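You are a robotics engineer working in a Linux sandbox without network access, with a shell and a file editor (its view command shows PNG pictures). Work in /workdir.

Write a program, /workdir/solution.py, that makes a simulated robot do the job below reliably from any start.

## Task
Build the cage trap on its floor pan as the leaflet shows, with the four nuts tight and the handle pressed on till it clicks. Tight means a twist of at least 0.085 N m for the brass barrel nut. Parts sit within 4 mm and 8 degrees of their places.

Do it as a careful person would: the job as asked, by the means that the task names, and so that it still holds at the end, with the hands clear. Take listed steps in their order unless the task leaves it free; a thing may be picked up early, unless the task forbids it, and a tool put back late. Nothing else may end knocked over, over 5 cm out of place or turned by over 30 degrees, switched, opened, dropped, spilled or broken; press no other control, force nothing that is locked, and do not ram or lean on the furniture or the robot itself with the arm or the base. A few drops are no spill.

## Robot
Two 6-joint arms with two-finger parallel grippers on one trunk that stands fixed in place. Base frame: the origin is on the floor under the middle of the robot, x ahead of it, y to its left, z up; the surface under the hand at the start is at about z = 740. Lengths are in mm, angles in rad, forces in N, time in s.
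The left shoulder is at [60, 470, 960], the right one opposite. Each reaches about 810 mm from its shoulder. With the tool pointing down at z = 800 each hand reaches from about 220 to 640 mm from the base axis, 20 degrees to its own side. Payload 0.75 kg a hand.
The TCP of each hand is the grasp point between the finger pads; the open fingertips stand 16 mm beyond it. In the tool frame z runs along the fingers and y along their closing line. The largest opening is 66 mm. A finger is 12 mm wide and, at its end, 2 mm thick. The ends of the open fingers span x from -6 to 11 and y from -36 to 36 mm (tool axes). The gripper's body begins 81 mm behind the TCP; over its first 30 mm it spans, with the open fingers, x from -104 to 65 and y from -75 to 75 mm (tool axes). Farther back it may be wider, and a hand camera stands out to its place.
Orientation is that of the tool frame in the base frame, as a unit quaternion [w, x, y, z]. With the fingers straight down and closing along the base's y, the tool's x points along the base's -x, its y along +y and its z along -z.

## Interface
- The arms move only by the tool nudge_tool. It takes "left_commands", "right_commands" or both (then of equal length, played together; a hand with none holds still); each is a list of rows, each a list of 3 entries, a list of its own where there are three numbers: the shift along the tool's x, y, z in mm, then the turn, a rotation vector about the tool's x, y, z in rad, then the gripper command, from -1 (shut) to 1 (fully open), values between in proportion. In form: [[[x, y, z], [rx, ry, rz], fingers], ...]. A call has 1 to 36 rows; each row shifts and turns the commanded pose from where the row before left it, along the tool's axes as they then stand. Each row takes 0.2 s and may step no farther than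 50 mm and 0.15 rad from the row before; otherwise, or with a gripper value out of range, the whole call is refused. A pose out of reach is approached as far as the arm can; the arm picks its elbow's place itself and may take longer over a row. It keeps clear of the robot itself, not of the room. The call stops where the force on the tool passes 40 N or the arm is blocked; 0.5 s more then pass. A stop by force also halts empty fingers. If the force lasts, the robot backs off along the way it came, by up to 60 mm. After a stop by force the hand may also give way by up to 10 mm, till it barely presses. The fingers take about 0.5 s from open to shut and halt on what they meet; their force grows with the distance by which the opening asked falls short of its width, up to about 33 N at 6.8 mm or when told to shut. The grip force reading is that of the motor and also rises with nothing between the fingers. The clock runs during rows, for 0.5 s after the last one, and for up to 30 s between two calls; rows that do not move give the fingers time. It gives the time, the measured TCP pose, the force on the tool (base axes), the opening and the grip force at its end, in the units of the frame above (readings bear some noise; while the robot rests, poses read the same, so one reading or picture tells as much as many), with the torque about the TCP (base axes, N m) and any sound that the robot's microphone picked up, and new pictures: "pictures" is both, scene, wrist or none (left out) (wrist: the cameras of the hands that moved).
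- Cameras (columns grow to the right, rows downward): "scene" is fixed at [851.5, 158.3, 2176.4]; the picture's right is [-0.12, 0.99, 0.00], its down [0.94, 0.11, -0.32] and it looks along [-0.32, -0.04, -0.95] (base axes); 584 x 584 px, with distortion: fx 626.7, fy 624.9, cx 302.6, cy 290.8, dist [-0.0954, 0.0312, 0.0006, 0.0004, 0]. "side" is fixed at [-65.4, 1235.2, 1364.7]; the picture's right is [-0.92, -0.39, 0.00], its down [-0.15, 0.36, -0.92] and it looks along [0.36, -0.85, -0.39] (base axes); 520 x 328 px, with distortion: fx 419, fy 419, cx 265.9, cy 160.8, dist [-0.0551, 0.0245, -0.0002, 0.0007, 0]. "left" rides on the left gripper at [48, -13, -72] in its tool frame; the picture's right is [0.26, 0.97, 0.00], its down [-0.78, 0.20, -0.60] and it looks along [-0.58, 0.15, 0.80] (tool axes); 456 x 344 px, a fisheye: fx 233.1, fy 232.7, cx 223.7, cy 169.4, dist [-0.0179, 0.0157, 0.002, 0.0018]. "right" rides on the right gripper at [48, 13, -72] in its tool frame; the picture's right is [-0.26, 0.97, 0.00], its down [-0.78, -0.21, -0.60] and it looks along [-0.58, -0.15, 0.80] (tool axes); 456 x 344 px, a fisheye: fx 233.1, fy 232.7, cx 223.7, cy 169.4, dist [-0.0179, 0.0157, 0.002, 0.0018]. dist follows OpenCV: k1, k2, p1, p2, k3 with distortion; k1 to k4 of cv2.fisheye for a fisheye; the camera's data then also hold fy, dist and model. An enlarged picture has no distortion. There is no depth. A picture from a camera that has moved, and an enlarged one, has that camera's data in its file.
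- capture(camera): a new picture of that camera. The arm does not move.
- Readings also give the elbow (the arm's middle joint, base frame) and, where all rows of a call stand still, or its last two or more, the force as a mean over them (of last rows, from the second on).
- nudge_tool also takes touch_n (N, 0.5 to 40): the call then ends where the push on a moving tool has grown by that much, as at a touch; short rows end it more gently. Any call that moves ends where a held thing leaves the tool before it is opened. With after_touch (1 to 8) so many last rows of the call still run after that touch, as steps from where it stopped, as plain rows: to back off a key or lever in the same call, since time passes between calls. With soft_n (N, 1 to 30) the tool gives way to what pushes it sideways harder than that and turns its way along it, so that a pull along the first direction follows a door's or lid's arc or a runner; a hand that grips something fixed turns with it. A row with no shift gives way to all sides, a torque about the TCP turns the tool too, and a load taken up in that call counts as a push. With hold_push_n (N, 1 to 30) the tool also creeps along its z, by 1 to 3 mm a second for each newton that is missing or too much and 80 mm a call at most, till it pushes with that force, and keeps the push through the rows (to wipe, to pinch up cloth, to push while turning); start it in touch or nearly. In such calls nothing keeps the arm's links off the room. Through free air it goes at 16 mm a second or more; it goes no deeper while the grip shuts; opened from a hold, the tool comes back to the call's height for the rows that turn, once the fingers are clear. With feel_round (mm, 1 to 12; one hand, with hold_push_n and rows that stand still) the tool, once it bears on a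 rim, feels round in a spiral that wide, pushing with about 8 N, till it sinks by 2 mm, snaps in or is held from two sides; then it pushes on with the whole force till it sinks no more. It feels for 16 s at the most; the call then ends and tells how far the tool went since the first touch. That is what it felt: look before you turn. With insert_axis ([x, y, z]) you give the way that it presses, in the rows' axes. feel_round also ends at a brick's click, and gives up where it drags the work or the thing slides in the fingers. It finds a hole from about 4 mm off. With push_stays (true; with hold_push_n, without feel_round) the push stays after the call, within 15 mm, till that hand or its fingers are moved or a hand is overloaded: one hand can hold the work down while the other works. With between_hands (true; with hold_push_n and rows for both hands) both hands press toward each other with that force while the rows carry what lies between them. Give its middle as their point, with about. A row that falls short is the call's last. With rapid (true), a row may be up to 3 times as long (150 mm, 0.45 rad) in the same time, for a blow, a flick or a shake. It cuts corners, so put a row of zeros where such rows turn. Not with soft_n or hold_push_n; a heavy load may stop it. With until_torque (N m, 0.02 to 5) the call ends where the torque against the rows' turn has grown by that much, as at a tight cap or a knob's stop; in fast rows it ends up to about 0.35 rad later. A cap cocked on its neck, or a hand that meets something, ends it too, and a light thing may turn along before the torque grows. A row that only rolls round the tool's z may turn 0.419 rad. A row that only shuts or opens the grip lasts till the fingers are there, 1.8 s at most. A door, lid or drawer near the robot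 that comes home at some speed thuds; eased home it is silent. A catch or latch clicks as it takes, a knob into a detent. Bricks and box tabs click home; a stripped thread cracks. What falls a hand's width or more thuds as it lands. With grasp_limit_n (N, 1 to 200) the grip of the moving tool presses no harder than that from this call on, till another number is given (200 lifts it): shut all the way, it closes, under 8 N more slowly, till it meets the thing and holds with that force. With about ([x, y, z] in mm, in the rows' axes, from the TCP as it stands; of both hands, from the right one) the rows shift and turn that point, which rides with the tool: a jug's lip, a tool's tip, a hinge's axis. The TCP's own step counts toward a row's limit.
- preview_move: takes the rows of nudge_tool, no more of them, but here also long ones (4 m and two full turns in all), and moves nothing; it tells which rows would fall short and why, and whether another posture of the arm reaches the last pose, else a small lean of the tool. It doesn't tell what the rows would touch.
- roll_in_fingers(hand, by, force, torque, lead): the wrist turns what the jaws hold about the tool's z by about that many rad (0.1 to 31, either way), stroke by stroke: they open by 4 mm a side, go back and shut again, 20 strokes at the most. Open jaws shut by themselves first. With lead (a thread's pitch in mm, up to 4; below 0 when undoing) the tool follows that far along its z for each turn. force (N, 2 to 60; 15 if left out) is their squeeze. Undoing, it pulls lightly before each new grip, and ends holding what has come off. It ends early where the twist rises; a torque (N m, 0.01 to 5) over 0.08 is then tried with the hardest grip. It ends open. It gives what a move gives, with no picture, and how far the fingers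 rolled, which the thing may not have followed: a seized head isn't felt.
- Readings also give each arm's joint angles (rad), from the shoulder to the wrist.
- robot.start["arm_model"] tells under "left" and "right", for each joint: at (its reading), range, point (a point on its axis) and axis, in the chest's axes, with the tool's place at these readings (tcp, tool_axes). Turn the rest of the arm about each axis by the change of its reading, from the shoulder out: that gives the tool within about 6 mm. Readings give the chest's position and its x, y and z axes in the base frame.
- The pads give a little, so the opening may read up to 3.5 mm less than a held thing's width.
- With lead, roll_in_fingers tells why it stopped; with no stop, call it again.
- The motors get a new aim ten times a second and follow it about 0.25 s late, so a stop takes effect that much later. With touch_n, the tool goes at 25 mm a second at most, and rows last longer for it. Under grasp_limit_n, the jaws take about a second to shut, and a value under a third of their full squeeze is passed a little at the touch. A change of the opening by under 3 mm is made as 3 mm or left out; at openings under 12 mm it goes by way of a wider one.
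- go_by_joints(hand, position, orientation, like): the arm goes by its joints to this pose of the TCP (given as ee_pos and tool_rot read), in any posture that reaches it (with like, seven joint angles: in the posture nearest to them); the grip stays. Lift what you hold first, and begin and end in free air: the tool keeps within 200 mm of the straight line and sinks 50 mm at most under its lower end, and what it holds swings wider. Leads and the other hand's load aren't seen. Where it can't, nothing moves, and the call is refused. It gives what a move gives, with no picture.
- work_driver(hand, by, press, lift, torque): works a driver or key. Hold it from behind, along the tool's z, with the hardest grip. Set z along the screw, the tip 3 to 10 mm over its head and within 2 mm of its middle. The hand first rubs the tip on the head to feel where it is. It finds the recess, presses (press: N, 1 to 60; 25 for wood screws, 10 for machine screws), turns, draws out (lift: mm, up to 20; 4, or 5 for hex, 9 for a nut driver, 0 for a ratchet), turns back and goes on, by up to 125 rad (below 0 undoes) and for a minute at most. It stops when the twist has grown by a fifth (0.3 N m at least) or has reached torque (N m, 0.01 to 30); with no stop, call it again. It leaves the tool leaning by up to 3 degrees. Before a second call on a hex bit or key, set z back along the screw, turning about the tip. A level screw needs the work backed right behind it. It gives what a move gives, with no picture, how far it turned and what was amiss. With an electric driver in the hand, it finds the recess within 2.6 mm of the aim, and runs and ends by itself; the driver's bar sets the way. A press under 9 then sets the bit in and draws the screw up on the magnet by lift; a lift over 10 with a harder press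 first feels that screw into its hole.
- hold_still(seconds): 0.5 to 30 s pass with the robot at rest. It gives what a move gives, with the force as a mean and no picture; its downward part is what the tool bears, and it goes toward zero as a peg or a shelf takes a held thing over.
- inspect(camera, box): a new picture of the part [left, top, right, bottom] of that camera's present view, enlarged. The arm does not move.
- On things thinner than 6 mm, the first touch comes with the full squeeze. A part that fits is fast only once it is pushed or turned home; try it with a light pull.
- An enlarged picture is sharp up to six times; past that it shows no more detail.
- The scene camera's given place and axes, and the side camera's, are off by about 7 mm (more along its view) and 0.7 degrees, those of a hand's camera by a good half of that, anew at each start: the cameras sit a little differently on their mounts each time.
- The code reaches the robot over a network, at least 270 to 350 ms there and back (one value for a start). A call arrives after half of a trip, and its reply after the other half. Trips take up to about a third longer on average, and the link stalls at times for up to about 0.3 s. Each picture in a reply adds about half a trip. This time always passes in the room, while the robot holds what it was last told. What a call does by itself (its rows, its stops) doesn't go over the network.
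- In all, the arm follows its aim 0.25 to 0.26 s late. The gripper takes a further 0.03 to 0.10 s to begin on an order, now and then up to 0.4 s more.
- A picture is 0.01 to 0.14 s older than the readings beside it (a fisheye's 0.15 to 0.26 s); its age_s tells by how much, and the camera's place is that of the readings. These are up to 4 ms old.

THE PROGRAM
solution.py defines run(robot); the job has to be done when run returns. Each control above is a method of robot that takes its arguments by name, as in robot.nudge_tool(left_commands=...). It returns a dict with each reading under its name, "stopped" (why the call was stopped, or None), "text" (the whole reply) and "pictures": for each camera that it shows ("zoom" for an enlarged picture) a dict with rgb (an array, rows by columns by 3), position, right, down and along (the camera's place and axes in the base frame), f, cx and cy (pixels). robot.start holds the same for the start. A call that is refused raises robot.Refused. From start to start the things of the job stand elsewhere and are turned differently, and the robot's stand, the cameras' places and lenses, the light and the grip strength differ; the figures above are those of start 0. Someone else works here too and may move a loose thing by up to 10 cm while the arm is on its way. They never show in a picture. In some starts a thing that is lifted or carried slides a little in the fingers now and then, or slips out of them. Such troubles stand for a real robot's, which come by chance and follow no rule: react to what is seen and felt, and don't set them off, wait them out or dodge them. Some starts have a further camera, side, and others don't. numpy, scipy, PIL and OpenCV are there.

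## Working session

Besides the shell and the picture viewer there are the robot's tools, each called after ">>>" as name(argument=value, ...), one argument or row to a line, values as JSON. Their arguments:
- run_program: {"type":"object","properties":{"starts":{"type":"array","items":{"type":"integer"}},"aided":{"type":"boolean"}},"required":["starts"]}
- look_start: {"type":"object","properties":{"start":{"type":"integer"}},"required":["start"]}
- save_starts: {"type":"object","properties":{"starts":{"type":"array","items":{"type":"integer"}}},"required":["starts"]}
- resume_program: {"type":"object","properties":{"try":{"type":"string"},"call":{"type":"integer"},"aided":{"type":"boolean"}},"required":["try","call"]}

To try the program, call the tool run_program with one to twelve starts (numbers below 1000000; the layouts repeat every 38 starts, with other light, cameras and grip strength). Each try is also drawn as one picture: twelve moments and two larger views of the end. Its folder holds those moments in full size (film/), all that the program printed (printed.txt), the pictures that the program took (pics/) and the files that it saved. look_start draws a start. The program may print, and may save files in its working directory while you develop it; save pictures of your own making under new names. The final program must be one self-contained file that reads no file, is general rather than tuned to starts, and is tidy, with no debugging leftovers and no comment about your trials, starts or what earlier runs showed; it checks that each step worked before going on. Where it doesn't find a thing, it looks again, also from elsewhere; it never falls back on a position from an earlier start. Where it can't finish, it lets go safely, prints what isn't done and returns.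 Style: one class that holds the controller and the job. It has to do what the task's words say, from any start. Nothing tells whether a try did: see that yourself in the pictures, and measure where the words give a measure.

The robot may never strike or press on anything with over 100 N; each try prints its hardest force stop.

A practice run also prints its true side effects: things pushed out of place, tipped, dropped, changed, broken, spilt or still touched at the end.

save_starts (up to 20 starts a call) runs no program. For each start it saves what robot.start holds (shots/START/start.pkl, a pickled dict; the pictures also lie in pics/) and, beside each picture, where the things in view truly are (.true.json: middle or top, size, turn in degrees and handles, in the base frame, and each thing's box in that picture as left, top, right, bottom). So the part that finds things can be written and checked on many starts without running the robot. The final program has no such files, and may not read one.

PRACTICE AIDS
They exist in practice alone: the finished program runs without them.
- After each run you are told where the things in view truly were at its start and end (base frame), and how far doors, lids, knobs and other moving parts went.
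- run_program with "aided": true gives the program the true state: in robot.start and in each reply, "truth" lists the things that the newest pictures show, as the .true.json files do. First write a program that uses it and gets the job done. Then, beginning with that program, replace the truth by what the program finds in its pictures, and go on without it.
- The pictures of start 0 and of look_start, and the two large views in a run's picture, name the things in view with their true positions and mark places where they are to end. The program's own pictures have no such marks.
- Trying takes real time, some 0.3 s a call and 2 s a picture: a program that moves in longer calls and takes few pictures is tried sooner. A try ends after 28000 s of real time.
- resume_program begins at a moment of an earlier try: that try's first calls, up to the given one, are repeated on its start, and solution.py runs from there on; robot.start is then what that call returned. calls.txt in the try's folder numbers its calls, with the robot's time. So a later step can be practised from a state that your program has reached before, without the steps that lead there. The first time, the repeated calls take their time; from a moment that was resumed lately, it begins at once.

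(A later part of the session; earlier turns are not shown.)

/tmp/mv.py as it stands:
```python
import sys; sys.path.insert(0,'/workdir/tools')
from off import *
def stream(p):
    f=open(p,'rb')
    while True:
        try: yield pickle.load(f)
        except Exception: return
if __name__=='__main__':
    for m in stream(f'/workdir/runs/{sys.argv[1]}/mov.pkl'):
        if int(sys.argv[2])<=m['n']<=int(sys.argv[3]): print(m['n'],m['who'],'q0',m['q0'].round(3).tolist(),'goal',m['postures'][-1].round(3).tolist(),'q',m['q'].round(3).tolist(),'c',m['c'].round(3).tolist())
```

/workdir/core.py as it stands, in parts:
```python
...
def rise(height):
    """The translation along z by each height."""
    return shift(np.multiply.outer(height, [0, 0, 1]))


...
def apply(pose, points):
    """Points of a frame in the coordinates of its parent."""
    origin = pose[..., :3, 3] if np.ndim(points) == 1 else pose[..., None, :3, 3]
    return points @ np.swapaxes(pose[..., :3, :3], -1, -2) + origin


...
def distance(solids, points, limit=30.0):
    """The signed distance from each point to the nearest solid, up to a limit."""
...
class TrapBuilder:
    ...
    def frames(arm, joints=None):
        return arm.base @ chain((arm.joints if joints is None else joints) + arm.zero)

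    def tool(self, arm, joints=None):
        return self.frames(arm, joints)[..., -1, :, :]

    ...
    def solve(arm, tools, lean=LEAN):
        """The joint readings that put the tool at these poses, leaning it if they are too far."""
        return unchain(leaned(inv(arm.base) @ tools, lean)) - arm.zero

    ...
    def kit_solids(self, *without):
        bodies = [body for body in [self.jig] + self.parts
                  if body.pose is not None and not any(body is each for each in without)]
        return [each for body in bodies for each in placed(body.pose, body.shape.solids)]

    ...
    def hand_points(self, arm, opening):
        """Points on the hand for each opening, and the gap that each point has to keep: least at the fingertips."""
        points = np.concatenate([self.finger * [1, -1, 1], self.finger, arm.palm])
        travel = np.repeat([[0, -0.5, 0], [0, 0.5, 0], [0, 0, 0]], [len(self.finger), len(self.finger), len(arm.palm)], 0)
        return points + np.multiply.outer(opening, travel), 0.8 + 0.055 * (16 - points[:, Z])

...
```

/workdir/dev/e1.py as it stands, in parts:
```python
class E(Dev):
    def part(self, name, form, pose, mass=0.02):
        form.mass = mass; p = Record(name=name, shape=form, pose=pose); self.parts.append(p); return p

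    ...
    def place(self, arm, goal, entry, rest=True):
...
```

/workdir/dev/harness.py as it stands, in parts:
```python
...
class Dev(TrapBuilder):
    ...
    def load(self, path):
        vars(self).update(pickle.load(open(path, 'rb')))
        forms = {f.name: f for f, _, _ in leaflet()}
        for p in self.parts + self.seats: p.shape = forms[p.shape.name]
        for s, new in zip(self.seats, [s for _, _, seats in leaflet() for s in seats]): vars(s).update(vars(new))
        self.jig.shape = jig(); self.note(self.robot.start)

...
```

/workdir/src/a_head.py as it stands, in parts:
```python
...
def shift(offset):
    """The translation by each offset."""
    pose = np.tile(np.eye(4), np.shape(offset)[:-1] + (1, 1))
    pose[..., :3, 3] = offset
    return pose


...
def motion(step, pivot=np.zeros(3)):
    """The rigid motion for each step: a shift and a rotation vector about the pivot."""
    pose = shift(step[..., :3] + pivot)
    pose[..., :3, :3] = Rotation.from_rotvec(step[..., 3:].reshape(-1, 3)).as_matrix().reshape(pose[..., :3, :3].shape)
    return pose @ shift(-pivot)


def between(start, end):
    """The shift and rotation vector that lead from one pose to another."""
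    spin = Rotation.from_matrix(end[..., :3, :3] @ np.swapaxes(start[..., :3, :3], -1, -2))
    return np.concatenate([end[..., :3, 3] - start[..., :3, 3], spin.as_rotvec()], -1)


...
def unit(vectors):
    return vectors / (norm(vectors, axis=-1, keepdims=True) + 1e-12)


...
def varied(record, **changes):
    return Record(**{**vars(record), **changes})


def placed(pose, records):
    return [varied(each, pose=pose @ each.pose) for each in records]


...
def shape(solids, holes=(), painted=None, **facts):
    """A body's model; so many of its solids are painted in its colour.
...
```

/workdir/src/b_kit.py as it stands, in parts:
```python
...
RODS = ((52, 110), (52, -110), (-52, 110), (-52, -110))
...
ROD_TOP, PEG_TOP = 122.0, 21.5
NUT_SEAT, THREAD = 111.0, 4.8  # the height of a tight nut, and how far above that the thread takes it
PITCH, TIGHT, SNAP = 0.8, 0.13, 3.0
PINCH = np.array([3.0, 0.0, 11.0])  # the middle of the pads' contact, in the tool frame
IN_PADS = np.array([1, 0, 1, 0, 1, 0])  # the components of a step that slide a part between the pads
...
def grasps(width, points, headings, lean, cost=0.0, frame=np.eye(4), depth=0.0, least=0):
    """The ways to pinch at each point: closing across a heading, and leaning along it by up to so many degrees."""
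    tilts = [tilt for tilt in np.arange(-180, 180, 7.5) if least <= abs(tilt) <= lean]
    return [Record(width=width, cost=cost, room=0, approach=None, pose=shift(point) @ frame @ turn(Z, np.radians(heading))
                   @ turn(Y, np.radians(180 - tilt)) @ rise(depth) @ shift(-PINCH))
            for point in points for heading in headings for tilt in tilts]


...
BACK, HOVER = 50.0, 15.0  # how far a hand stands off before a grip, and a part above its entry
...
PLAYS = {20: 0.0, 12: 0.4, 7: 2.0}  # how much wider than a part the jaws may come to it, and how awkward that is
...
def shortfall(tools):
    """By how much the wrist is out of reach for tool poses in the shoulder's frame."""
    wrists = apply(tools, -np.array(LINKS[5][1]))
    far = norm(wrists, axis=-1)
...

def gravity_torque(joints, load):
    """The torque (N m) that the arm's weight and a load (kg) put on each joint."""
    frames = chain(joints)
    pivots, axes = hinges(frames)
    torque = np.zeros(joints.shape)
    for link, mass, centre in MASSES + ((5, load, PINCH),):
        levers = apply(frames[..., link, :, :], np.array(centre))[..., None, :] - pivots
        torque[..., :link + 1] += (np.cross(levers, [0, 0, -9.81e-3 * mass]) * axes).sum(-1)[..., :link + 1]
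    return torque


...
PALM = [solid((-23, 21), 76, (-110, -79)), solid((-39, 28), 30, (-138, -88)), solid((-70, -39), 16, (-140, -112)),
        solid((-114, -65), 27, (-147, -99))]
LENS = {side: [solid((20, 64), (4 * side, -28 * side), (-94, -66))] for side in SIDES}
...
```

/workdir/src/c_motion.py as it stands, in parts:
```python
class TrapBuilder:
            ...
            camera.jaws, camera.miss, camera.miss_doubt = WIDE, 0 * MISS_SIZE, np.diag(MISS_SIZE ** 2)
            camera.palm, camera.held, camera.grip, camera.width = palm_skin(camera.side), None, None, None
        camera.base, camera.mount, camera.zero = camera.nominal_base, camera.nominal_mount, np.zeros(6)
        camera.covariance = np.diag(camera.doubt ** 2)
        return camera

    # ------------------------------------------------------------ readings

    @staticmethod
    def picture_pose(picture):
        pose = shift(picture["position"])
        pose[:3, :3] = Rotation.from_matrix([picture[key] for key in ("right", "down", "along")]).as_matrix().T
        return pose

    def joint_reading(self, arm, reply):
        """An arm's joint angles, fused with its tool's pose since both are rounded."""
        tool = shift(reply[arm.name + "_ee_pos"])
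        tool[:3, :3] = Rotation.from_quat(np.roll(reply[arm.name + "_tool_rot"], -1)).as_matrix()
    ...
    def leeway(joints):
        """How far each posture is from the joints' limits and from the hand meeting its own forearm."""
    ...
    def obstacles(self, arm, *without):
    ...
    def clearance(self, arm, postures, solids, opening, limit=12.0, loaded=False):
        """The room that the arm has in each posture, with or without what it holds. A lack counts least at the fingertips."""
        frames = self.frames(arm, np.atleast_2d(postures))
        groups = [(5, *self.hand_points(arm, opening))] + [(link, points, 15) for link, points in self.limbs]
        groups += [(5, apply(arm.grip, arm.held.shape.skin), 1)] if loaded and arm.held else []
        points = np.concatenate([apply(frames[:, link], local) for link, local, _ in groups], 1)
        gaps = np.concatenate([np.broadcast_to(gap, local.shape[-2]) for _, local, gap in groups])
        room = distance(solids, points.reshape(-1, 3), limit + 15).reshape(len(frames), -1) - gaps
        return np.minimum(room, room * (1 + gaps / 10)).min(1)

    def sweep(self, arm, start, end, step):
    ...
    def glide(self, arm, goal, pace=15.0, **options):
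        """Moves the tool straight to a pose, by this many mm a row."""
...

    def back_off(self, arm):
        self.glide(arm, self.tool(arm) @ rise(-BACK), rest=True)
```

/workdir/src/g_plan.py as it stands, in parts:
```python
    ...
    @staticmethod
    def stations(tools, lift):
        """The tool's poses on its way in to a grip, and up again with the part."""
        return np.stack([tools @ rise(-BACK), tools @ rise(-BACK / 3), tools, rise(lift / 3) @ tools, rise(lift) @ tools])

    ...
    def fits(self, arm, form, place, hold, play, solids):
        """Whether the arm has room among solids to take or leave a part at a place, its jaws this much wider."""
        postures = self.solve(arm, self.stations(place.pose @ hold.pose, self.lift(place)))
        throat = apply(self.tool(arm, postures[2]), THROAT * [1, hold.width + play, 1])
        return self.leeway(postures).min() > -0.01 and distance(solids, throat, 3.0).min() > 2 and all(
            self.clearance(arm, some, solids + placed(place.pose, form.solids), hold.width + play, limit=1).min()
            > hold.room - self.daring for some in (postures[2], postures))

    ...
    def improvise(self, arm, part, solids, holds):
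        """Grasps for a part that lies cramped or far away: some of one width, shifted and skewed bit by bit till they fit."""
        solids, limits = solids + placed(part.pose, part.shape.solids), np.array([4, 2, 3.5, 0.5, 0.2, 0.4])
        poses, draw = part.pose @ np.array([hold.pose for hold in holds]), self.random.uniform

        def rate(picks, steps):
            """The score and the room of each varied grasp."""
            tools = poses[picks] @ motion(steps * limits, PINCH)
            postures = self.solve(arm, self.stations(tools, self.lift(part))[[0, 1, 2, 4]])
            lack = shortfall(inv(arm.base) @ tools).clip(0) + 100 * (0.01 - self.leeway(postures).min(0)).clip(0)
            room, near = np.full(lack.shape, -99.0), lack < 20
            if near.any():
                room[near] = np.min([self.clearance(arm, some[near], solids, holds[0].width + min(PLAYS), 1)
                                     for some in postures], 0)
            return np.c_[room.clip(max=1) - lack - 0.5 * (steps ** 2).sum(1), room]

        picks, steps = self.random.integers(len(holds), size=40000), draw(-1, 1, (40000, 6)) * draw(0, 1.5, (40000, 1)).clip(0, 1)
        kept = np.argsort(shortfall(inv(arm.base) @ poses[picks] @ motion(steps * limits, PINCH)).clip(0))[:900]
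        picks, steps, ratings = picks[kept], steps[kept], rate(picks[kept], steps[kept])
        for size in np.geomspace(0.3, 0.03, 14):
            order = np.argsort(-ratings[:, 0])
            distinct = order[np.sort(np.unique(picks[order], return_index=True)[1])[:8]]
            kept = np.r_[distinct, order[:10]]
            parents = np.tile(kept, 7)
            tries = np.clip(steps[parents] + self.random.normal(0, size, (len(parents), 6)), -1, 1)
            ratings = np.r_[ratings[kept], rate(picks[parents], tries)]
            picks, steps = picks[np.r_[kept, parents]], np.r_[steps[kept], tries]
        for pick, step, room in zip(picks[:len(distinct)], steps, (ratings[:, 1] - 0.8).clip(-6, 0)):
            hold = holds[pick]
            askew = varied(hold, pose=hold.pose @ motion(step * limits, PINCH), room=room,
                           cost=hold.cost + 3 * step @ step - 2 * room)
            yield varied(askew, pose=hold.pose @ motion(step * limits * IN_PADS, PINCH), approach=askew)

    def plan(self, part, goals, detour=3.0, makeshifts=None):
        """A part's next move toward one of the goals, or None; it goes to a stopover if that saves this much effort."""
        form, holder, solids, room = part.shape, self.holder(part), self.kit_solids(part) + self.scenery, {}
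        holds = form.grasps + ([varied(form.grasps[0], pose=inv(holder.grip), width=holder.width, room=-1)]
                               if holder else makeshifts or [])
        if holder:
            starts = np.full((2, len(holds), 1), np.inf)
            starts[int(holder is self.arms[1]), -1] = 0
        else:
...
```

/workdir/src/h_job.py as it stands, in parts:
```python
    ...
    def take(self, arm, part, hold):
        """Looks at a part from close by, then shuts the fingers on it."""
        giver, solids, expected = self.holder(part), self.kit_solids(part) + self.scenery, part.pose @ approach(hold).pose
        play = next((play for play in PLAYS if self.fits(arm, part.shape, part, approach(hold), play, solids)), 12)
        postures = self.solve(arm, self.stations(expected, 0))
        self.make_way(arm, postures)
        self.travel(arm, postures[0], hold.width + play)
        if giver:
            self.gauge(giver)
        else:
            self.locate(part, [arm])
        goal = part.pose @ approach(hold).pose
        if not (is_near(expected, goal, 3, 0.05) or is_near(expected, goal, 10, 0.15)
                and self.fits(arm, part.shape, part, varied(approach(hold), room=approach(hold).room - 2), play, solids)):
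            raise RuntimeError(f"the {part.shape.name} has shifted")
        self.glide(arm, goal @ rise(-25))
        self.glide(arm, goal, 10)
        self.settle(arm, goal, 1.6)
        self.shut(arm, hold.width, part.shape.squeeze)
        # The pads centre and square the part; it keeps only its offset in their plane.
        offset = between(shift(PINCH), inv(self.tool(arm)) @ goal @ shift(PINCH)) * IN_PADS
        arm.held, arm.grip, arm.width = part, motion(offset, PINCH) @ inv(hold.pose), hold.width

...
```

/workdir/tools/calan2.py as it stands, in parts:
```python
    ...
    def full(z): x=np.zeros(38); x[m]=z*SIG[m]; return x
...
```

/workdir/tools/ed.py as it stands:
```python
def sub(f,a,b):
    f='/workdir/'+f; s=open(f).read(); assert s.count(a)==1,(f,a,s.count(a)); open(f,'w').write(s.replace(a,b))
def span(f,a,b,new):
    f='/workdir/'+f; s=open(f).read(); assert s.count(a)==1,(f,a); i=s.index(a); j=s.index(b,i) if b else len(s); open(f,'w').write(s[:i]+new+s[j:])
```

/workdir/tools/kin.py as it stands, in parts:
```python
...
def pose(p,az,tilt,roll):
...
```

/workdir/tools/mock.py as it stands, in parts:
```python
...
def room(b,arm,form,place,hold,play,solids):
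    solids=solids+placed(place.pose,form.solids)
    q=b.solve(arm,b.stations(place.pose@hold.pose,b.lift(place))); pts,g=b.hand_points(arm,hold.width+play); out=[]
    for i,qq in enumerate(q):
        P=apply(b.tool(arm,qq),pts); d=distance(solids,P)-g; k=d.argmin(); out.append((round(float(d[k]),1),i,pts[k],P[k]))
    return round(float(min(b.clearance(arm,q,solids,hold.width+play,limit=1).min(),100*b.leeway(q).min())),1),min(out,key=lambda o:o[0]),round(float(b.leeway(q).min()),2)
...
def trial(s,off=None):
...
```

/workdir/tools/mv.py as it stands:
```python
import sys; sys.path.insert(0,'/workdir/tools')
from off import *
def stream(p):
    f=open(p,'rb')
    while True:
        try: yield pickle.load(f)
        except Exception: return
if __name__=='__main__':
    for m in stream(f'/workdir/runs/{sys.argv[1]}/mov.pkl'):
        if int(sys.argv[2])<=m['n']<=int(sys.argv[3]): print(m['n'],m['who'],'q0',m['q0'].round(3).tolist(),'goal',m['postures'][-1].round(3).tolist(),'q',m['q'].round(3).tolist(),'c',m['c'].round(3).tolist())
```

```bash
cd /workdir/tools; python3 - <<'E'
from mv import *
s=pickle.load(open('/workdir/shots/0/start.pkl','rb')); print(s['arm_model']['left']['range'])
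b=load('/workdir/runs/021_start14/state/*prep.pkl'); a=b.arms[0]
q0=np.array([-0.585, 0.96, 0.904, -0.002, 0.776, 2.926]); q1=np.array([-0.565, 1.03, 0.771, -0.006, 0.784, 2.927])
for q in (q0,q1): print(b.tool(a,q)[:3].round(2))
g=b.solve(a,b.tool(a,q0)@rise(25)); print(g.round(3), a.zero, a.base[:3,3])
print(b.solve(a,b.tool(a,q0)@rise(50)))
for q in (q0,q1,g,b.solve(a,b.tool(a,q0)@rise(50))):
    pts,gp=b.hand_points(a,34); P=apply(b.tool(a,q),pts); d=distance(b.kit_solids()+b.scenery,P); k=d.argmin(); print(d[k],pts[k],P[k], b.frames(a,q)[2:5,:3,3].round().tolist())
M=[m for p in glob.glob('/workdir/runs/0[12]*/mov.pkl') for m in stream(p)]
Q=np.array([m['q'] for m in M]); print(len(Q),Q.min(0),Q.max(0))
print(Q[Q[:,1]>.98][::3])
E
```

```text
[[-3.05433, 3.05433], [-1.81514, 1.22173], [0.0, 0.0], [0.03491, 3.10669], [-3.05433, 3.05433], [-1.8326, 2.19911], [-3.05433, 3.05433]]
[[ 0.84 -0.37  0.39 93.6 ]
 [-0.29 -0.92 -0.25 95.41]
 [ 0.45  0.1  -0.89 61.37]]
[[  0.83  -0.36   0.43 119.43]
 [ -0.26  -0.93  -0.28  93.93]
 [  0.5    0.12  -0.86  65.09]]
[-0.58  1.05  0.8  -0.    0.79  2.93] [ 0.01 -0.    0.    0.    0.02 -0.01] [-455.56  460.02  202.16]
[-0.58  1.16  0.65 -0.    0.83  2.93]
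5.38101508904988 [-14.2   9.5 -79. ] [ 47.61 110.93 126.  ] [[-223.0, 305.0, 326.0], [17.0, 146.0, 238.0], [17.0, 146.0, 238.0]]
7.02557170402038 [-39.  15. -88.] [ 43.93 114.39 123.15] [[-213.0, 306.0, 306.0], [34.0, 149.0, 237.0], [34.0, 149.0, 237.0]]
1.0988963328356278 [-23.    9.5 -79. ] [ 49.83 107.13  99.87] [[-214.0, 299.0, 299.0], [26.0, 140.0, 216.0], [26.0, 140.0, 216.0]]
2.992819113302147 [ -3.95 -17.43  12.  ] [120.69  96.85   2.82] [[-207.0, 295.0, 267.0], [36.0, 134.0, 194.0], [36.0, 134.0, 194.0]]
2985 [-1.85 -0.36  0.44 -2.19  0.18 -2.89] [1.75 1.21 2.66 2.49 2.14 2.97]
[[ 1.39  1.01  0.64 -1.02  1.54 -2.29]
 [ 1.29  1.02  0.57 -0.85  1.79 -0.21]
 [ 0.95  1.02  0.94  0.61  0.74  2.21]
 [ 0.61  1.05  0.85  0.7   0.98  1.91]
 [ 0.61  1.07  0.85  0.71  0.96  1.89]
 [ 0.77  1.02  0.92  0.34  0.64  2.71]
 [ 0.77  1.04  0.91  0.34  0.63  2.71]
 [ 0.7   1.03  0.98 -0.67  0.48  1.34]
 [ 0.74  1.16  0.8  -0.85  0.58  1.61]
 [-0.67  1.06  0.9   0.19  0.4   2.78]
 [-0.7   1.04  0.97  0.37  0.31 -0.48]
 [-0.65  1.15  0.78  0.05  0.39 -0.09]
 [ 0.8   1.17  0.68 -0.97  0.92  1.4 ]
 [ 0.7   1.19  0.79 -1.18  0.56  1.59]
 [-0.61  1.01  0.74  0.2   1.16  2.89]
 [-0.59  1.17  0.57  0.2   1.16  2.88]
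 [-0.59  1.17  0.59  0.2   1.15  2.88]
 [-0.7   1.    0.62 -0.81  1.52  1.57]
 [ 0.52  1.05  0.48  0.94  1.16 -1.19]
 [ 0.52  1.05  0.59  0.99  1.11 -1.31]
 [ 0.52  1.09  0.65  1.03  1.06 -1.4 ]
 [ 0.52  1.15  0.66  1.07  1.03 -1.48]
 [-0.85  0.98  0.76 -0.51  0.99 -2.21]
 [-0.89  1.08  0.55  0.66  1.05 -1.04]
 [-0.89  1.08  0.55  0.66  1.05 -1.04]
 [-0.89  1.07  0.57  0.65  1.03 -1.04]
 [-0.89  1.07  0.57  0.66  1.03 -1.05]
 [-0.89  1.08  0.55  0.66  1.05 -1.04]
 [-0.89  1.08  0.55  0.66  1.05 -1.04]
 [-0.87  0.99  0.72  0.64  0.9  -0.97]
 [ 0.7   0.99  0.52  0.48  1.47 -1.27]
 [ 0.71  1.05  0.51  0.48  1.46 -1.29]
 [ 0.71  1.02  0.58  0.48  1.41 -1.31]
 [ 0.71  1.    0.51  0.47  1.48 -1.26]
 [-0.65  0.99  0.49 -0.22  1.51 -2.23]
 [-0.61  1.03  0.73  0.1   1.19  2.46]
 [-0.69  0.99  0.85 -0.15  1.2   0.86]
 [-0.69  0.99  0.85 -0.15  1.2   0.86]
 [-0.68  1.02  0.8  -0.15  1.23  0.87]
 [-0.68  1.03  0.8  -0.15  1.23  0.87]
 [-0.72  1.11  0.46 -0.04  1.57  0.81]
 [-0.71  1.09  0.5  -0.04  1.54  0.8 ]
 [-0.71  1.15  0.54 -0.04  1.45  0.81]
 [-0.69  1.    0.85 -0.15  1.2   0.86]
 [-0.68  1.    0.84 -0.15  1.21  0.86]
 [-0.71  1.09  0.57 -0.04  1.48 -2.34]
 [-0.71  1.12  0.6  -0.04  1.42 -2.33]
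 [-0.71  1.07  0.52 -0.04  1.53 -2.34]
 [-0.71  1.14  0.55 -0.05  1.45 -2.33]
 [-0.71  1.14  0.56 -0.04  1.44 -2.33]
 [-0.7   1.1   0.45 -0.05  1.58 -2.34]
 [-0.81  1.04  0.75 -0.05  1.33  2.34]
 [-0.81  0.99  0.71 -0.05  1.41  2.33]
 [ 0.63  1.03  0.45  0.16  1.63 -1.4 ]
 [ 0.63  1.01  0.48  0.17  1.61 -1.41]
 [ 0.63  1.01  0.49  0.17  1.61 -1.41]
 [ 0.63  0.99  0.54  0.16  1.57 -1.31]
 [-0.81  1.02  0.74 -0.05  1.36  2.34]
 [-0.81  1.05  0.75 -0.05  1.32  2.34]
 [-0.97  1.07  1.02 -1.2   0.39  1.45]
 [ 0.91  1.12  0.58  0.13  0.84 -0.2 ]
 [ 0.89  1.01  0.93  0.2   0.52 -0.23]
 [ 0.89  0.99  0.93  0.19  0.54 -0.22]
 [ 0.89  1.    0.95  0.19  0.51 -0.21]
 [ 0.89  0.98  0.95  0.18  0.53 -0.21]
 [ 0.38  1.05  0.64  1.03  1.29  2.5 ]
 [ 0.75  1.05  0.98 -0.96  0.55  1.39]
 [-1.38  1.08  0.57  1.09  1.7   0.89]
 [-0.9   1.    1.11  1.16  0.74 -1.57]
 [-0.66  1.16  0.49  0.09  1.3  -0.56]
 [-0.66  1.16  0.5   0.1   1.28 -0.57]
 [-0.66  1.17  0.5   0.09  1.28 -0.58]
 [-0.79  0.99  0.85  0.33  1.04  2.33]
 [ 0.3   0.99  0.79  0.1   1.98  0.31]
 [ 0.72  1.09  0.6  -0.04  1.43  2.15]
 [ 0.7   1.05  0.54  0.01  1.46  2.14]
 [-0.59  1.14  0.67  0.09  1.11  2.46]
 [ 0.89  1.    0.57  0.88  0.82 -0.97]
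 [ 0.88  0.98  0.61  0.91  0.81 -1.01]
 [ 0.88  1.    0.7   1.01  0.73 -1.15]
 [ 0.88  1.05  0.75  1.1   0.68 -1.27]
 [ 0.88  1.11  0.76  1.18  0.65 -1.37]
 [-1.29  1.03  0.91  0.25  0.58 -0.48]
 [ 0.61  1.02  0.52  0.4   1.44 -1.14]
 [ 0.61  1.03  0.49  0.4   1.46 -1.14]
 [ 0.61  1.04  0.49  0.41  1.45 -1.14]
 [ 0.61  1.04  0.48  0.41  1.46 -1.14]
 [ 0.61  1.03  0.5   0.4   1.45 -1.15]
 [ 0.61  1.03  0.5   0.4   1.45 -1.14]
 [ 0.61  1.03  0.5   0.4   1.45 -1.14]
 [ 0.99  1.02  0.6   0.35  0.78  2.73]
 [ 0.99  1.04  0.59  0.36  0.78  2.72]
 [ 0.98  1.04  0.61  0.38  0.75  2.7 ]
 [ 0.98  1.04  0.62  0.39  0.75  2.7 ]
 [ 0.97  1.04  0.62  0.43  0.75  2.68]
 [ 0.98  1.05  0.61  0.43  0.75  2.68]
 [ 0.97  1.05  0.61  0.41  0.76  2.68]
 [ 1.23  1.1   0.73 -0.34  1.41  1.91]
 [-0.91  0.99  1.12  1.15  0.75 -1.58]
 [ 1.04  1.07  0.77 -0.33  0.95  0.64]
 [-0.66  1.17  0.48  0.08  1.29 -0.57]
 [-0.66  1.17  0.5   0.08  1.27 -0.57]
 [-0.66  1.17  0.5   0.08  1.27 -0.57]
 [-0.67  1.05  0.58  0.08  1.31 -0.57]
 [-0.63  1.12  0.6  -0.03  1.19 -0.52]
 [-0.63  1.08  0.62 -0.02  1.22 -0.52]
 [-0.66  1.17  0.5   0.09  1.28 -0.57]
 [-0.66  1.17  0.51  0.08  1.28 -0.58]
 [-0.67  1.03  0.64  0.08  1.28 -0.58]
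 [ 0.29  1.07  0.57  0.11  2.13  0.33]]
```

```bash
cd /workdir; python3 - <<'E'
import sys; sys.path.insert(0,'tools')
from ed import *
sub('src/c_motion.py','''        return np.minimum(room, room * (1 + gaps / 10)).min(1)
''','''        spikes = distance(PALM + LENS[arm.side], apply(inv(frames[:, -1]), SPIKES).reshape(-1, 3), limit + 15) - 8
        spikes = np.minimum(spikes, 2 * spikes).reshape(len(frames), -1)
        return np.c_[room, room * (1 + gaps / 10), spikes].min(1)
''')
sub('src/b_kit.py','''NUT_SEAT, THREAD''','''SPIKES = np.array([(*rod, z) for rod in RODS for z in np.arange(ROD_TOP, 0, -12)])  # rods slip between sample points
NUT_SEAT, THREAD''')
E
python3 tools/build.py; cat /tmp/hard.py; cp /tmp/hard.py tools/hard.py; cd tools; OMP_NUM_THREADS=1 python3 hard.py 14 lever; cd ..; W=220 tools/lg.sh 021_start48 239 268 m
```

```text
import sys; sys.path.insert(0,'/workdir/tools')
import mock; from mock import *
class C(B):
    def assemble(self):
        part=next(p for p in self.parts if p.shape.name==sys.argv[2]); print(part.pose[:3,3],'z',part.pose[:3,2],'y',part.pose[:3,1])
        solids=self.kit_solids(part)+self.scenery
        for arm in self.arms*3:
            t0=time.time(); hs=sorted([h for _,k in itertools.groupby(part.shape.grasps,lambda h:h.width) for h in self.improvise(arm,part,solids,list(k))],key=lambda h:h.cost)
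            e=self.efforts(part.shape,[part],[h.approach for h in hs],LEAN)[int(arm.name=='right'),0]
            for h,ee in list(zip(hs,e))[:30]:
                if np.isfinite(ee):
                    a=h.approach; print("%.0fs"%(time.time()-t0),arm.name,round(h.cost,1),round(a.room,1),h.width,'z',(part.pose@a.pose)[:3,2],'y',(part.pose@a.pose)[:3,1],room(self,arm,part.shape,part,a,7,solids)); break
        sys.exit()
mock.B=C; mock.trial(int(sys.argv[1]))
[122.17  79.49   0.07] z [ 0. -0.  1.] y [ 0.72 -0.69 -0.  ]
4s left 12.3 -6.0 14 z [ 0.21 -0.65 -0.73] y [-0.95 -0.31 -0.  ] (-19.3, (-9.8, 1, array([-114.,  -27., -147.]), array([ 84.46, 283.32,  58.43])), 0.05)
4s left 12.9 -6.0 14 z [ 0.72  0.11 -0.68] y [ 0.3  -0.94  0.17] (-20.0, (-8.9, 3, array([-114.,  -27.,  -99.]), array([-40.27,  54.36,   5.32])), 0.04)
4s left 12.1 -6.0 14 z [ 0.23 -0.65 -0.72] y [0.96 0.26 0.07] (-16.0, (-7.1, 0, array([ 49.33,   4.  , -94.  ]), array([ 84.61, 214.68,  90.66])), 0.06)
[239 t454] ===== HARD lever [-220.44 -27.21 -11.03] [-0.99 -0.12 0.02]
[239 t454] PLAN right z [0.22 0.15 -0.96] skew [0 0 0 0 0 0] room 0 0 -> False [-171.89 -383.45 8.9] [-0.13 0.99 0]
[240 t464] l traverse<travel<park<make_way 15 at [-158.8 533.6 248.2] miss [1.4 0.6 -0.8 -0.6 -3 6.4] F [2.6 -0.3 1.1] [0.04 -0.08 0.01] o 66.0
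[241 t468] r traverse<travel<take 10 at [-243.7 -35.4 39.4] miss [-0.6 0.7 -0.4 -0.1 6.7 0.2] F [-1.4 -2 1.5] [-0.07 0.04 -0.02] o 33.9
[242 t468] observe locate lever True match 0.50 0.50 0.51 0.62 218 step [0.7 -0 -2.7 -13.2 9.3 -21.6] at [-224.9 -51 -16.4] true [-227 -51 -13]
[243 t471] r glide<take 4 at [-236.5 -32.3 13.3] miss [-0.4 -0.4 0.4 -2.4 0 -0.4] F [-0.6 -2 0.7] [-0.08 0.03 -0.05] o 33.9
[244 t472] r glide<take 4 at [-231.3 -29.1 -9.3] miss [-0.6 -0.4 2 -1.9 1.8 -0] F [-5.6 -6.6 7.1] [-0.19 0.12 -0.06] o 34.5
[245 t473] r settle<take 1 at [-231.3 -28.9 -9.2] miss [-0.6 -0.2 2.1 -1.2 2.1 -1.5] F [-6.1 -7.6 10.4] [-0.25 0.16 -0.06] o 34.8
[246 t474] r settle<take 1 at [-231.2 -28.8 -9.3] miss [-0.5 -0.1 2 -1.1 2 -1.5] F [-7.8 -10.4 16.7] [-0.41 0.22 -0.12] o 34.8
[247 t476] r settle<take 1 at [-231.1 -28.6 -9.3] miss [-0.5 0.1 2 2.9 -2.4 0.1] F [-7.6 -8.6 23.2] [-0.71 0.29 -0.13] o 35.4
[248 t476] r settle<take 1 at [-231.2 -28.7 -9.3] miss [-0.5 0 2 0.1 -1 -1.8] F [-9.3 -13.5 21.4] [-0.47 0.19 -0.06] o 35.1
[249 t478] r settle<take 1 at [-231.2 -28.5 -9.4] miss [-0.5 0.1 1.9 -2.9 -0.7 -1.4] F [-9.9 -14.3 21.9] [-0.49 0.18 -0.08] o 35.4
[250 t479] SOUND stopped in row 1 (right hand): the force on the tool passed its limit at 43 N (the readings are from after the stop); the commanded pose is now the measured one None
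[251 t480] shut right (14, 200) 20.1 0.1 F [-1.4 -0.7 -0.3] [-0.05 0.03 0.02]
[251 t480] RECOVER RuntimeError: the right arm was stopped: stopped in row 1 (right hand): the force on the tool passed its limit at 43 N (the readings are from after the stop); the commanded pose is now the measured one
[255 t485] r glide<back_off<recover<recover 5 at [-238.7 -32.9 37.8] miss [1.6 1.1 -0.8 8 -4.8 2.4] F [1.7 2.8 -1.7] [0.09 -0.04 0.03] o 29.7
[256 t485] ===== HARD lever [-219.16 -27.34 -14.06] [-1 -0.09 0.03]
[256 t485] PLAN right z [0.09 0.01 -1] skew [-0.06 1.25 -0.02 -0.03 0 0.11] room 0.0 0 -> False [-160.13 -75.66 8.9] [-0.06 -1 0]
[257 t502] r traverse<travel<take 2 at [-235 -31.1 36.9] miss [0.3 -1.8 -2.5 -7.9 3.7 -0.4] F [-2 -3.1 0.1] [0.08 -0.07 0.03] o 33.6
[258 t502] observe locate lever True match 0.55 0.46 0.56 0.27 214 step [3 -0.9 0.4 4.9 7.1 18.4] at [-221.8 -51.9 -16] true [-223 -51 -13]
[259 t504] r glide<take 3 at [-230.7 -29.8 14.6] miss [-0.5 0.4 -0.4 -0.3 -0.6 3.6] F [0.5 0.1 1.5] [-0.09 0.05 0.02] o 33.6
[260 t506] r glide<take 4 at [-228.2 -30.2 -10.9] miss [-0.1 -0.4 -1 -2.9 1.6 0.6] F [-2.2 -2 1.2] [-0.07 0.06 -0.02] o 33.6
[261 t507] shut right (14, 200) 12.9 29.2 F [-0.9 -0.8 1.5] [-0.07 -0.01 -0.02]
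[262 t509] r glide<<module> 3 at [-227.3 -29.2 4.2] miss [-0.2 -0.1 -0.1 -0.2 1.9 -1.4] F [0.3 0.2 -2.4] [0.08 -0.03 0.02] o 12.9 part [-216.7 -28.3 1.2]
[263 t512] r traverse<travel<put 12 at [-162.3 -87.1 22.8] miss [-1.5 -0.7 -3.7 -5.4 5.3 0.6] F [1.3 1 -0.2] [-0.06 0.05 0.05] o 12.6 part [-161.6 -76.4 20.2]
[264 t516] l traverse<watch<put 13 at [-251.5 81.7 213.1] miss [0 0.3 -0.7 3.4 -1.8 -1.6] F [-0.7 2 -0.7] [0.09 -0.03 0.01] o 66.0
[266 t516] observe gauge lever True match 0.31 0.38 0.40 0.39 212 step [-0 0.5 -2.6 107.8 186.5 -4.3] at [-139.3 -85.6 17] true [-140 -86 19]
[267 t516] ===== HARD lever [-161.39 -76.54 22.2] [-0.07 -0.99 -0.09]
[267 t516] PLAN right z [0 0.12 -0.99] skew [0 0 0 0 0 0] room -1 0 -> False [-145.83 -38.99 8.9] [-0.87 -0.49 0]
[268 t523] r traverse<travel<put 9 at [-155.4 -43.6 26.2] miss [0.3 0.4 1.4 0.3 1.2 -1.8] F [-2.6 -3.2 -0.2] [0.12 -0.07 -0.01] o 12.6 part [-145.5 -38.7 25.3]
```

```bash
cd /workdir; sed -n 1,58p src/a_head.py; python3 - <<'E'
import sys; sys.path.insert(0,'tools')
from ed import *
span('src/g_plan.py','''    def stations(tools, lift):''','''    @staticmethod
    def lift(place)''','''    def stations(tools, lift, steep=0.0):
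        """The tool's poses on its way in to a grip, and up again with the part."""
        return np.stack([backed(tools, BACK, steep), backed(tools, BACK / 3, steep), tools,
                         rise(lift / 3) @ tools, rise(lift) @ tools])

''')
sub('src/b_kit.py','''def gravity_torque(''','''def backed(tools, mm, steep):
    """Tool poses drawn back along the fingers, and upward so many times as much."""
    return shift(mm * unit(np.multiply.outer(steep, [0, 0, 1]) - tools[..., :3, Z])) @ tools


def gravity_torque(''')
sub('src/b_kit.py','room=0, approach=None,','room=0, steep=0, approach=None,')
sub('src/g_plan.py','self.stations(place.pose @ hold.pose, self.lift(place)))','self.stations(place.pose @ hold.pose, self.lift(place), hold.steep))')
span('src/g_plan.py','''        solids, limits = solids + placed(part.pose''','''    def plan(self''','''        solids, limits = solids + placed(part.pose, part.shape.solids), np.array([4, 2, 3.5, 0.5, 0.2, 0.4])
        poses, draw = part.pose @ np.array([hold.pose for hold in holds]), self.random.uniform

        def rate(picks, steps):
            """The score and the room of each varied grasp; a step's last component is the steepness of the way in."""
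            tools = poses[picks] @ motion(steps[:, :6] * limits, PINCH)
            postures = self.solve(arm, self.stations(tools, self.lift(part), 4 * steps[:, 6] ** 2)[[0, 1, 2, 4]])
            lack = shortfall(inv(arm.base) @ tools).clip(0) + 100 * (0.01 - self.leeway(postures).min(0)).clip(0)
            room, near = np.full(lack.shape, -99.0), lack < 20
            if near.any():
                room[near] = np.min([self.clearance(arm, some[near], solids, holds[0].width + min(PLAYS), 1)
                                     for some in postures], 0)
            return np.c_[room.clip(max=1) - lack - 0.5 * (steps ** 2).sum(1), room]

        picks, steps = self.random.integers(len(holds), size=40000), draw(-1, 1, (40000, 7))
        steps *= draw(0, 1.5, (len(steps), 1)).clip(0, 1)
        kept = np.argsort(shortfall(inv(arm.base) @ poses[picks] @ motion(steps[:, :6] * limits, PINCH)).clip(0))[:900]
        picks, steps, ratings = picks[kept], steps[kept], rate(picks[kept], steps[kept])
        for size in np.geomspace(0.3, 0.03, 14):
            order = np.argsort(-ratings[:, 0])
            distinct = order[np.sort(np.unique(picks[order], return_index=True)[1])[:8]]
            kept = np.r_[distinct, order[:10]]
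            parents = np.tile(kept, 7)
            tries = np.clip(steps[parents] + self.random.normal(0, size, (len(parents), 7)), -1, 1)
            ratings = np.r_[ratings[kept], rate(picks[parents], tries)]
            picks, steps = picks[np.r_[kept, parents]], np.r_[steps[kept], tries]
        for pick, step, room in zip(picks[:len(distinct)], steps, (ratings[:, 1] - 0.8).clip(-6, 0)):
            hold, change = varied(holds[pick], room=room, cost=holds[pick].cost + 3 * step @ step - 2 * room), step[:6] * limits
            yield varied(hold, pose=hold.pose @ motion(change * IN_PADS, PINCH),
                         approach=varied(hold, pose=hold.pose @ motion(change, PINCH), steep=4 * step[6] ** 2))

''')
sub('src/h_job.py','self.stations(expected, 0))','self.stations(expected, 0, approach(hold).steep))')
sub('src/h_job.py','self.glide(arm, goal @ rise(-25))','self.glide(arm, backed(goal, BACK / 2, approach(hold).steep))')
span('src/c_motion.py','''    def back_off(self, arm):''',None,'''    def back_off(self, arm):
        """Draws the open hand back along its fingers, or upward if there is no room behind it."""
        goals = backed(self.tool(arm), BACK, [0, 1, 4])
        room = self.clearance(arm, self.solve(arm, goals), self.obstacles(arm), arm.opening, 1)
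        self.glide(arm, goals[room.clip(max=-2).argmax()], rest=True)
''')
sub('tools/mock.py','b.lift(place)));','b.lift(place),hold.steep));')
sub('tools/hard.py',"h.width,'z'","h.width,round(a.steep,1),between(h.pose,a.pose),'z'")
E
python3 tools/build.py; cd tools; (OMP_NUM_THREADS=1 python3 hard.py 14 lever > /tmp/a.txt & OMP_NUM_THREADS=1 python3 hard.py 16 handle; wait; cat /tmp/a.txt)
```

```text
"""Builds the cage trap on its floor pan with two arms.

Lengths are in mm, angles in rad. Poses are 4 x 4 matrices in the kit frame: its origin is on the
board under the middle of the pan, z points up and -y toward the trap's door.

The cameras and arms are first calibrated against the jig (board, racks and pan). Each part is then
found by fitting its edge model to pictures, gripped, measured again in the fingers, lowered into
its place and checked there.
"""
import contextlib
import functools
import itertools
import time
from types import SimpleNamespace as Record

import cv2
import numpy as np
from numpy.linalg import inv, norm
from scipy.spatial.transform import Rotation

X, Y, Z = range(3)
SIDES = (-1, 1)
CORNERS = tuple(itertools.product(SIDES, SIDES))


# ---------------------------------------------------------------- poses

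def shift(offset):
    """The translation by each offset."""
    pose = np.tile(np.eye(4), np.shape(offset)[:-1] + (1, 1))
    pose[..., :3, 3] = offset
    return pose


def rise(height):
    """The translation along z by each height."""
    return shift(np.multiply.outer(height, [0, 0, 1]))


def turn(axis, angle):
    """The rotation about a coordinate axis by each angle."""
    pose = np.tile(np.eye(4), np.shape(angle) + (1, 1))
    a, b = (axis + 1) % 3, (axis + 2) % 3
    pose[..., a, a] = pose[..., b, b] = np.cos(angle)
    pose[..., b, a], pose[..., a, b] = np.sin(angle), -np.sin(angle)
    return pose


def motion(step, pivot=np.zeros(3)):
    """The rigid motion for each step: a shift and a rotation vector about the pivot."""
    pose = shift(step[..., :3] + pivot)
    pose[..., :3, :3] = Rotation.from_rotvec(step[..., 3:].reshape(-1, 3)).as_matrix().reshape(pose[..., :3, :3].shape)
    return pose @ shift(-pivot)


def between(start, end):
    """The shift and rotation vector that lead from one pose to another."""
    spin = Rotation.from_matrix(end[..., :3, :3] @ np.swapaxes(start[..., :3, :3], -1, -2))
[ 127.56 -112.03   -8.79] z [ 1.   -0.03  0.  ] y [ 0.03  1.   -0.  ]
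9s right 15.0 -3.9 15 0.1 [ 1.31  0.22 -6.45  0.08 -0.49 -0.  ] z [ 0.49  0.17 -0.85] y [ 0.87 -0.1   0.48] (-3.1, (-3.1, 2, array([-13.38, -27.12, -14.  ]), array([ 111.91, -160.24,   -0.66])), 0.05)
9s right 13.8 -3.9 15 0.1 [ 1.31  0.19 -6.45  0.07 -0.5  -0.  ] z [ 0.49  0.17 -0.85] y [ 0.87 -0.09  0.48] (-3.1, (-3.4, 2, array([-13.38, -27.12, -14.  ]), array([ 112.15, -158.11,   -0.99])), 0.04)
8s right 15.0 -4.6 15 0.1 [ 1.31  0.32 -5.97  0.12 -0.49 -0.  ] z [ 0.49  0.21 -0.85] y [-0.87  0.14 -0.47] (-3.8, (-3.2, 2, array([ -2.5, -13. ,  16. ]), array([ 162.44, -134.63,   -2.44])), 0.04)
[122.17  79.49   0.07] z [ 0. -0.  1.] y [ 0.72 -0.69 -0.  ]
3s left 14.7 -6.0 14 0.9 [ 0.62 -0.37 -0.02  0.09  0.15 -0.11] z [ 0.24 -0.56 -0.79] y [-0.97 -0.17 -0.17] (-17.5, (-9.0, 4, array([ -65.,    0., -135.]), array([ 84.09, 218.06,  99.83])), 0.06)
4s left 13.5 -6.0 14 0.3 [-0.79 -1.32 -0.1   0.12 -0.07 -0.03] z [ 0.83  0.14 -0.54] y [-0.25  0.96 -0.14] (-15.0, (-10.1, 2, array([ 55.2,  -4. , -66. ]), array([31.86, 51.84, 10.02])), 0.04)
4s left 12.3 -6.0 14 0.0 [ 0.04 -0.02 -0.01  0.02  0.04 -0.  ] z [ 0.22 -0.66 -0.72] y [0.96 0.27 0.04] (-20.0, (-7.4, 2, array([-14.2, -57. , -79. ]), array([ 51.03, 110.53,  83.96])), 0.05)
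```

```bash
cd /workdir/tools; cat > anyor.py <<'E'
import sys; sys.path.insert(0,'/workdir/tools')
import mock; from mock import *
class C(B):
    def assemble(self):
        part=next(p for p in self.parts if p.shape.name==sys.argv[2]); print(part.pose[:3,3],'z',part.pose[:3,2],'y',part.pose[:3,1])
        solids=self.kit_solids(part)+self.scenery
        P=apply(part.pose,np.array(eval(sys.argv[3]),float)); op=float(sys.argv[4]); print(P)
        R=Rotation.random(300000,random_state=1).as_matrix(); T=shift(np.tile(P,(len(R),1))); T[:,:3,:3]=R; T=T@shift(-PINCH)
        for arm in self.arms:
            q=self.solve(arm,T,0); ok=(self.leeway(q)>0)&(shortfall(inv(arm.base)@T)<0)&(T[:,2,2]<-.2); q=q[ok][:12000]; t=T[ok][:12000]; print(arm.name,ok.sum())
            if not len(q): continue
            r=np.concatenate([self.clearance(arm,b,solids,op,1) for b in np.array_split(q,1+len(q)//500)])
            for k in np.argsort(-r)[:int(sys.argv[5]) if len(sys.argv)>5 else 10]: print(round(r[k],1),'z',t[k,:3,2],'y',t[k,:3,1],'x',t[k,:3,0],q[k])
        sys.exit()
mock.B=C; mock.trial(int(sys.argv[1]))
E
(OMP_NUM_THREADS=1 python3 anyor.py 14 lever 0,0,11 21 > /tmp/a.txt & OMP_NUM_THREADS=1 python3 anyor.py 14 lever 0,-52,10 10; wait; cat /tmp/a.txt)
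```

```text
[122.17  79.49   0.07] z [ 0. -0.  1.] y [ 0.72 -0.69 -0.  ]
[ 84.78 115.61  10.13]
left 27968
-1.1 z [ 0.06 -0.44 -0.9 ] y [ 0.93  0.34 -0.1 ] x [-0.35  0.83 -0.43] [-0.45  1.1   0.72 -0.38  1.01  0.96]
-2.4 z [ 0.04 -0.42 -0.91] y [ 0.95  0.3  -0.1 ] x [-0.31  0.86 -0.41] [-0.45  1.14  0.64 -0.35  1.08  0.97]
-4.7 z [ 0.61  0.33 -0.73] y [-0.58  0.81 -0.12] x [-0.55 -0.49 -0.68] [-0.78  1.15  0.76  0.87  1.05 -1.73]
-4.7 z [ 0.25 -0.42 -0.87] y [0.96 0.02 0.27] x [ 0.1   0.91 -0.41] [-0.49  0.94  1.06 -0.34  0.65  1.41]
-4.7 z [ 0.13 -0.47 -0.87] y [0.99 0.15 0.06] x [-0.1   0.87 -0.48] [-0.45  1.02  0.89 -0.42  0.85  1.27]
-4.8 z [-0.01 -0.52 -0.85] y [ 0.94  0.28 -0.19] x [-0.34  0.8  -0.49] [-0.41  1.16  0.62 -0.5   1.11  1.04]
-5.0 z [ 0.24 -0.43 -0.87] y [0.96 0.   0.27] x [ 0.11  0.9  -0.42] [-0.48  0.94  1.06 -0.36  0.65  1.45]
-5.1 z [ 0.11 -0.48 -0.87] y [0.99 0.04 0.1 ] x [ 0.01  0.88 -0.48] [-0.44  1.04  0.87 -0.44  0.88  1.39]
-5.8 z [ 0.63  0.34 -0.7 ] y [-0.53  0.84 -0.07] x [-0.57 -0.42 -0.71] [-0.79  1.15  0.78  0.91  1.04 -1.69]
-5.8 z [ 0.23 -0.45 -0.87] y [0.97 0.21 0.14] x [-0.12  0.87 -0.48] [-0.47  0.95  1.04 -0.39  0.68  1.23]
right 0
[122.17  79.49   0.07] z [ 0. -0.  1.] y [ 0.72 -0.69 -0.  ]
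[122.17  79.48  11.07]
left 14756
-5.0 z [ 0.25 -0.5  -0.83] y [-0.85  0.29 -0.43] x [-0.46 -0.81  0.36] [-0.47  1.17  0.63 -0.4   0.81 -1.37]
-7.0 z [ 0.28 -0.43 -0.86] y [-0.84  0.33 -0.44] x [-0.47 -0.84  0.27] [-0.5   1.17  0.61 -0.28  0.82 -1.43]
-8.0 z [ 0.35 -0.43 -0.84] y [-0.71  0.47 -0.53] x [-0.62 -0.77  0.14] [-0.52  1.1   0.77 -0.25  0.66 -1.24]
-8.2 z [ 0.23 -0.51 -0.83] y [ 0.23 -0.8   0.56] x [0.95 0.32 0.07] [-0.48  1.17  0.63 -0.42  0.82  2.63]
-8.6 z [ 0.78  0.13 -0.61] y [-0.56  0.56 -0.61] x [-0.26 -0.82 -0.52] [-0.77  1.17  0.8   1.09  0.76 -2.36]
-8.8 z [ 0.29 -0.5  -0.82] y [-0.77  0.39 -0.51] x [-0.57 -0.78  0.27] [-0.48  1.13  0.73 -0.4   0.71 -1.21]
-8.8 z [ 0.27 -0.51 -0.82] y [-0.8   0.36 -0.48] x [-0.54 -0.78  0.31] [-0.48  1.15  0.69 -0.4   0.76 -1.25]
-8.8 z [ 0.26 -0.48 -0.84] y [-0.8   0.38 -0.47] x [-0.54 -0.79  0.28] [-0.48  1.16  0.65 -0.35  0.79 -1.29]
-9.1 z [ 0.3  -0.4  -0.87] y [-0.77  0.44 -0.47] x [-0.57 -0.8   0.17] [-0.51  1.16  0.63 -0.22  0.8  -1.34]
-10.0 z [ 0.31 -0.4  -0.86] y [-0.76  0.45 -0.47] x [-0.58 -0.8   0.16] [-0.52  1.15  0.64 -0.21  0.79 -1.34]
right 0
```

```bash
cd /workdir; python3 - <<'E'
import sys; sys.path.insert(0,'tools')
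from ed import *
span('src/g_plan.py','''        def rate(picks, steps):''','''        for size in np.geomspace''','''        def rate(picks, steps, stations=(0, 1, 2, 4)):
            """The score and the room of each varied grasp; a step's last component is the steepness of the way in."""
            tools = poses[picks] @ motion(steps[:, :6] * limits, PINCH)
            postures = self.solve(arm, self.stations(tools, self.lift(part), 4 * steps[:, 6] ** 2))
            lack = shortfall(inv(arm.base) @ tools).clip(0) + 100 * (0.01 - self.leeway(postures).min(0)).clip(0)
            room = np.where(lack < 20, 1.0, -99)
            for station, some in itertools.product(stations, map(list, itertools.batched(np.flatnonzero(lack < 20), 200))):
                room[some] = room[some].clip(max=self.clearance(arm, postures[station, some], solids, opening, 1))
            return np.c_[room - lack - 0.5 * (steps ** 2).sum(1) * bool(stations), room]

        picks, steps = self.random.integers(len(holds), size=40000), draw(-1, 1, (40000, 7))
        steps = np.clip(steps * draw(0, 1.6, (len(steps), 1)) * [0.7, 0.5, 0.7, 1.5, 1, 1, 1], -1, 1)
        kept = np.argsort(shortfall(inv(arm.base) @ poses[picks] @ motion(steps[:, :6] * limits, PINCH)).clip(0))[:8000]
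        for stations, count in (((), 3000), ((2,), 200)):
            kept = kept[np.argsort(-rate(picks[kept], steps[kept], stations)[:, 0])[:count]]
        picks, steps, ratings = picks[kept], steps[kept], rate(picks[kept], steps[kept])
''')
sub('src/g_plan.py','''        poses, draw = part.pose @ np.array([hold.pose for hold in holds]), self.random.uniform
''','''        poses, opening = part.pose @ np.array([hold.pose for hold in holds]), holds[0].width + min(PLAYS)
        draw = self.random.uniform
''')
E
python3 tools/build.py; cd tools; (OMP_NUM_THREADS=1 python3 hard.py 14 lever > /tmp/a.txt & OMP_NUM_THREADS=1 python3 hard.py 16 handle; wait; cat /tmp/a.txt)
```

```text
[ 127.56 -112.03   -8.79] z [ 1.   -0.03  0.  ] y [ 0.03  1.   -0.  ]
9s right 14.6 -3.9 15 0.7 [ 1.31  0.24 -6.33  0.09 -0.49 -0.  ] z [ 0.49  0.19 -0.85] y [ 0.87 -0.11  0.48] (-3.1, (-3.4, 2, array([-13.38, -27.12, -14.  ]), array([ 112.12, -158.82,   -0.91])), 0.06)
9s right 16.0 -3.9 15 1.0 [ 1.3   0.23 -6.48  0.09 -0.49 -0.  ] z [ 0.49  0.21 -0.85] y [ 0.87 -0.11  0.48] (-3.1, (-3.4, 2, array([-13.38, -27.12, -14.  ]), array([ 112.14, -157.  ,   -0.93])), 0.06)
9s right 14.7 -5.1 15 0.3 [ 1.31  0.24 -5.53  0.09 -0.49 -0.  ] z [ 0.49  0.18 -0.85] y [ 0.87 -0.11  0.48] (-4.3, (-4.3, 2, array([-13.38, -27.12, -14.  ]), array([ 112.82, -159.4 ,   -1.88])), 0.05)
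[122.17  79.49   0.07] z [ 0. -0.  1.] y [ 0.72 -0.69 -0.  ]
4s left 14.0 -3.4 14 0.0 [ 2.03 -3.99 -0.8   0.42  0.24 -0.15] z [ 0.27 -0.48 -0.84] y [-0.82  0.35 -0.46] (-2.6, (-1.7, 1, array([ 27.76,  40.5 , -56.  ]), array([ 53.16, 115.39,  74.83])), 0.07)
4s left 15.4 -4.9 14 0.0 [ 1.57 -3.39 -0.92  0.45  0.26 -0.18] z [ 0.29 -0.47 -0.83] y [-0.79  0.37 -0.49] (-4.1, (-2.6, 1, array([ 27.76,  40.5 , -56.  ]), array([ 52.25, 114.64,  70.74])), 0.09)
4s left 15.8 -4.4 14 0.0 [ 1.6  -3.43 -0.93  0.45  0.26 -0.17] z [ 0.29 -0.48 -0.83] y [-0.79  0.37 -0.49] (-3.6, (-1.8, 2, array([-114.,  -27.,  -99.]), array([174.64, 216.76,  87.76])), 0.09)
```

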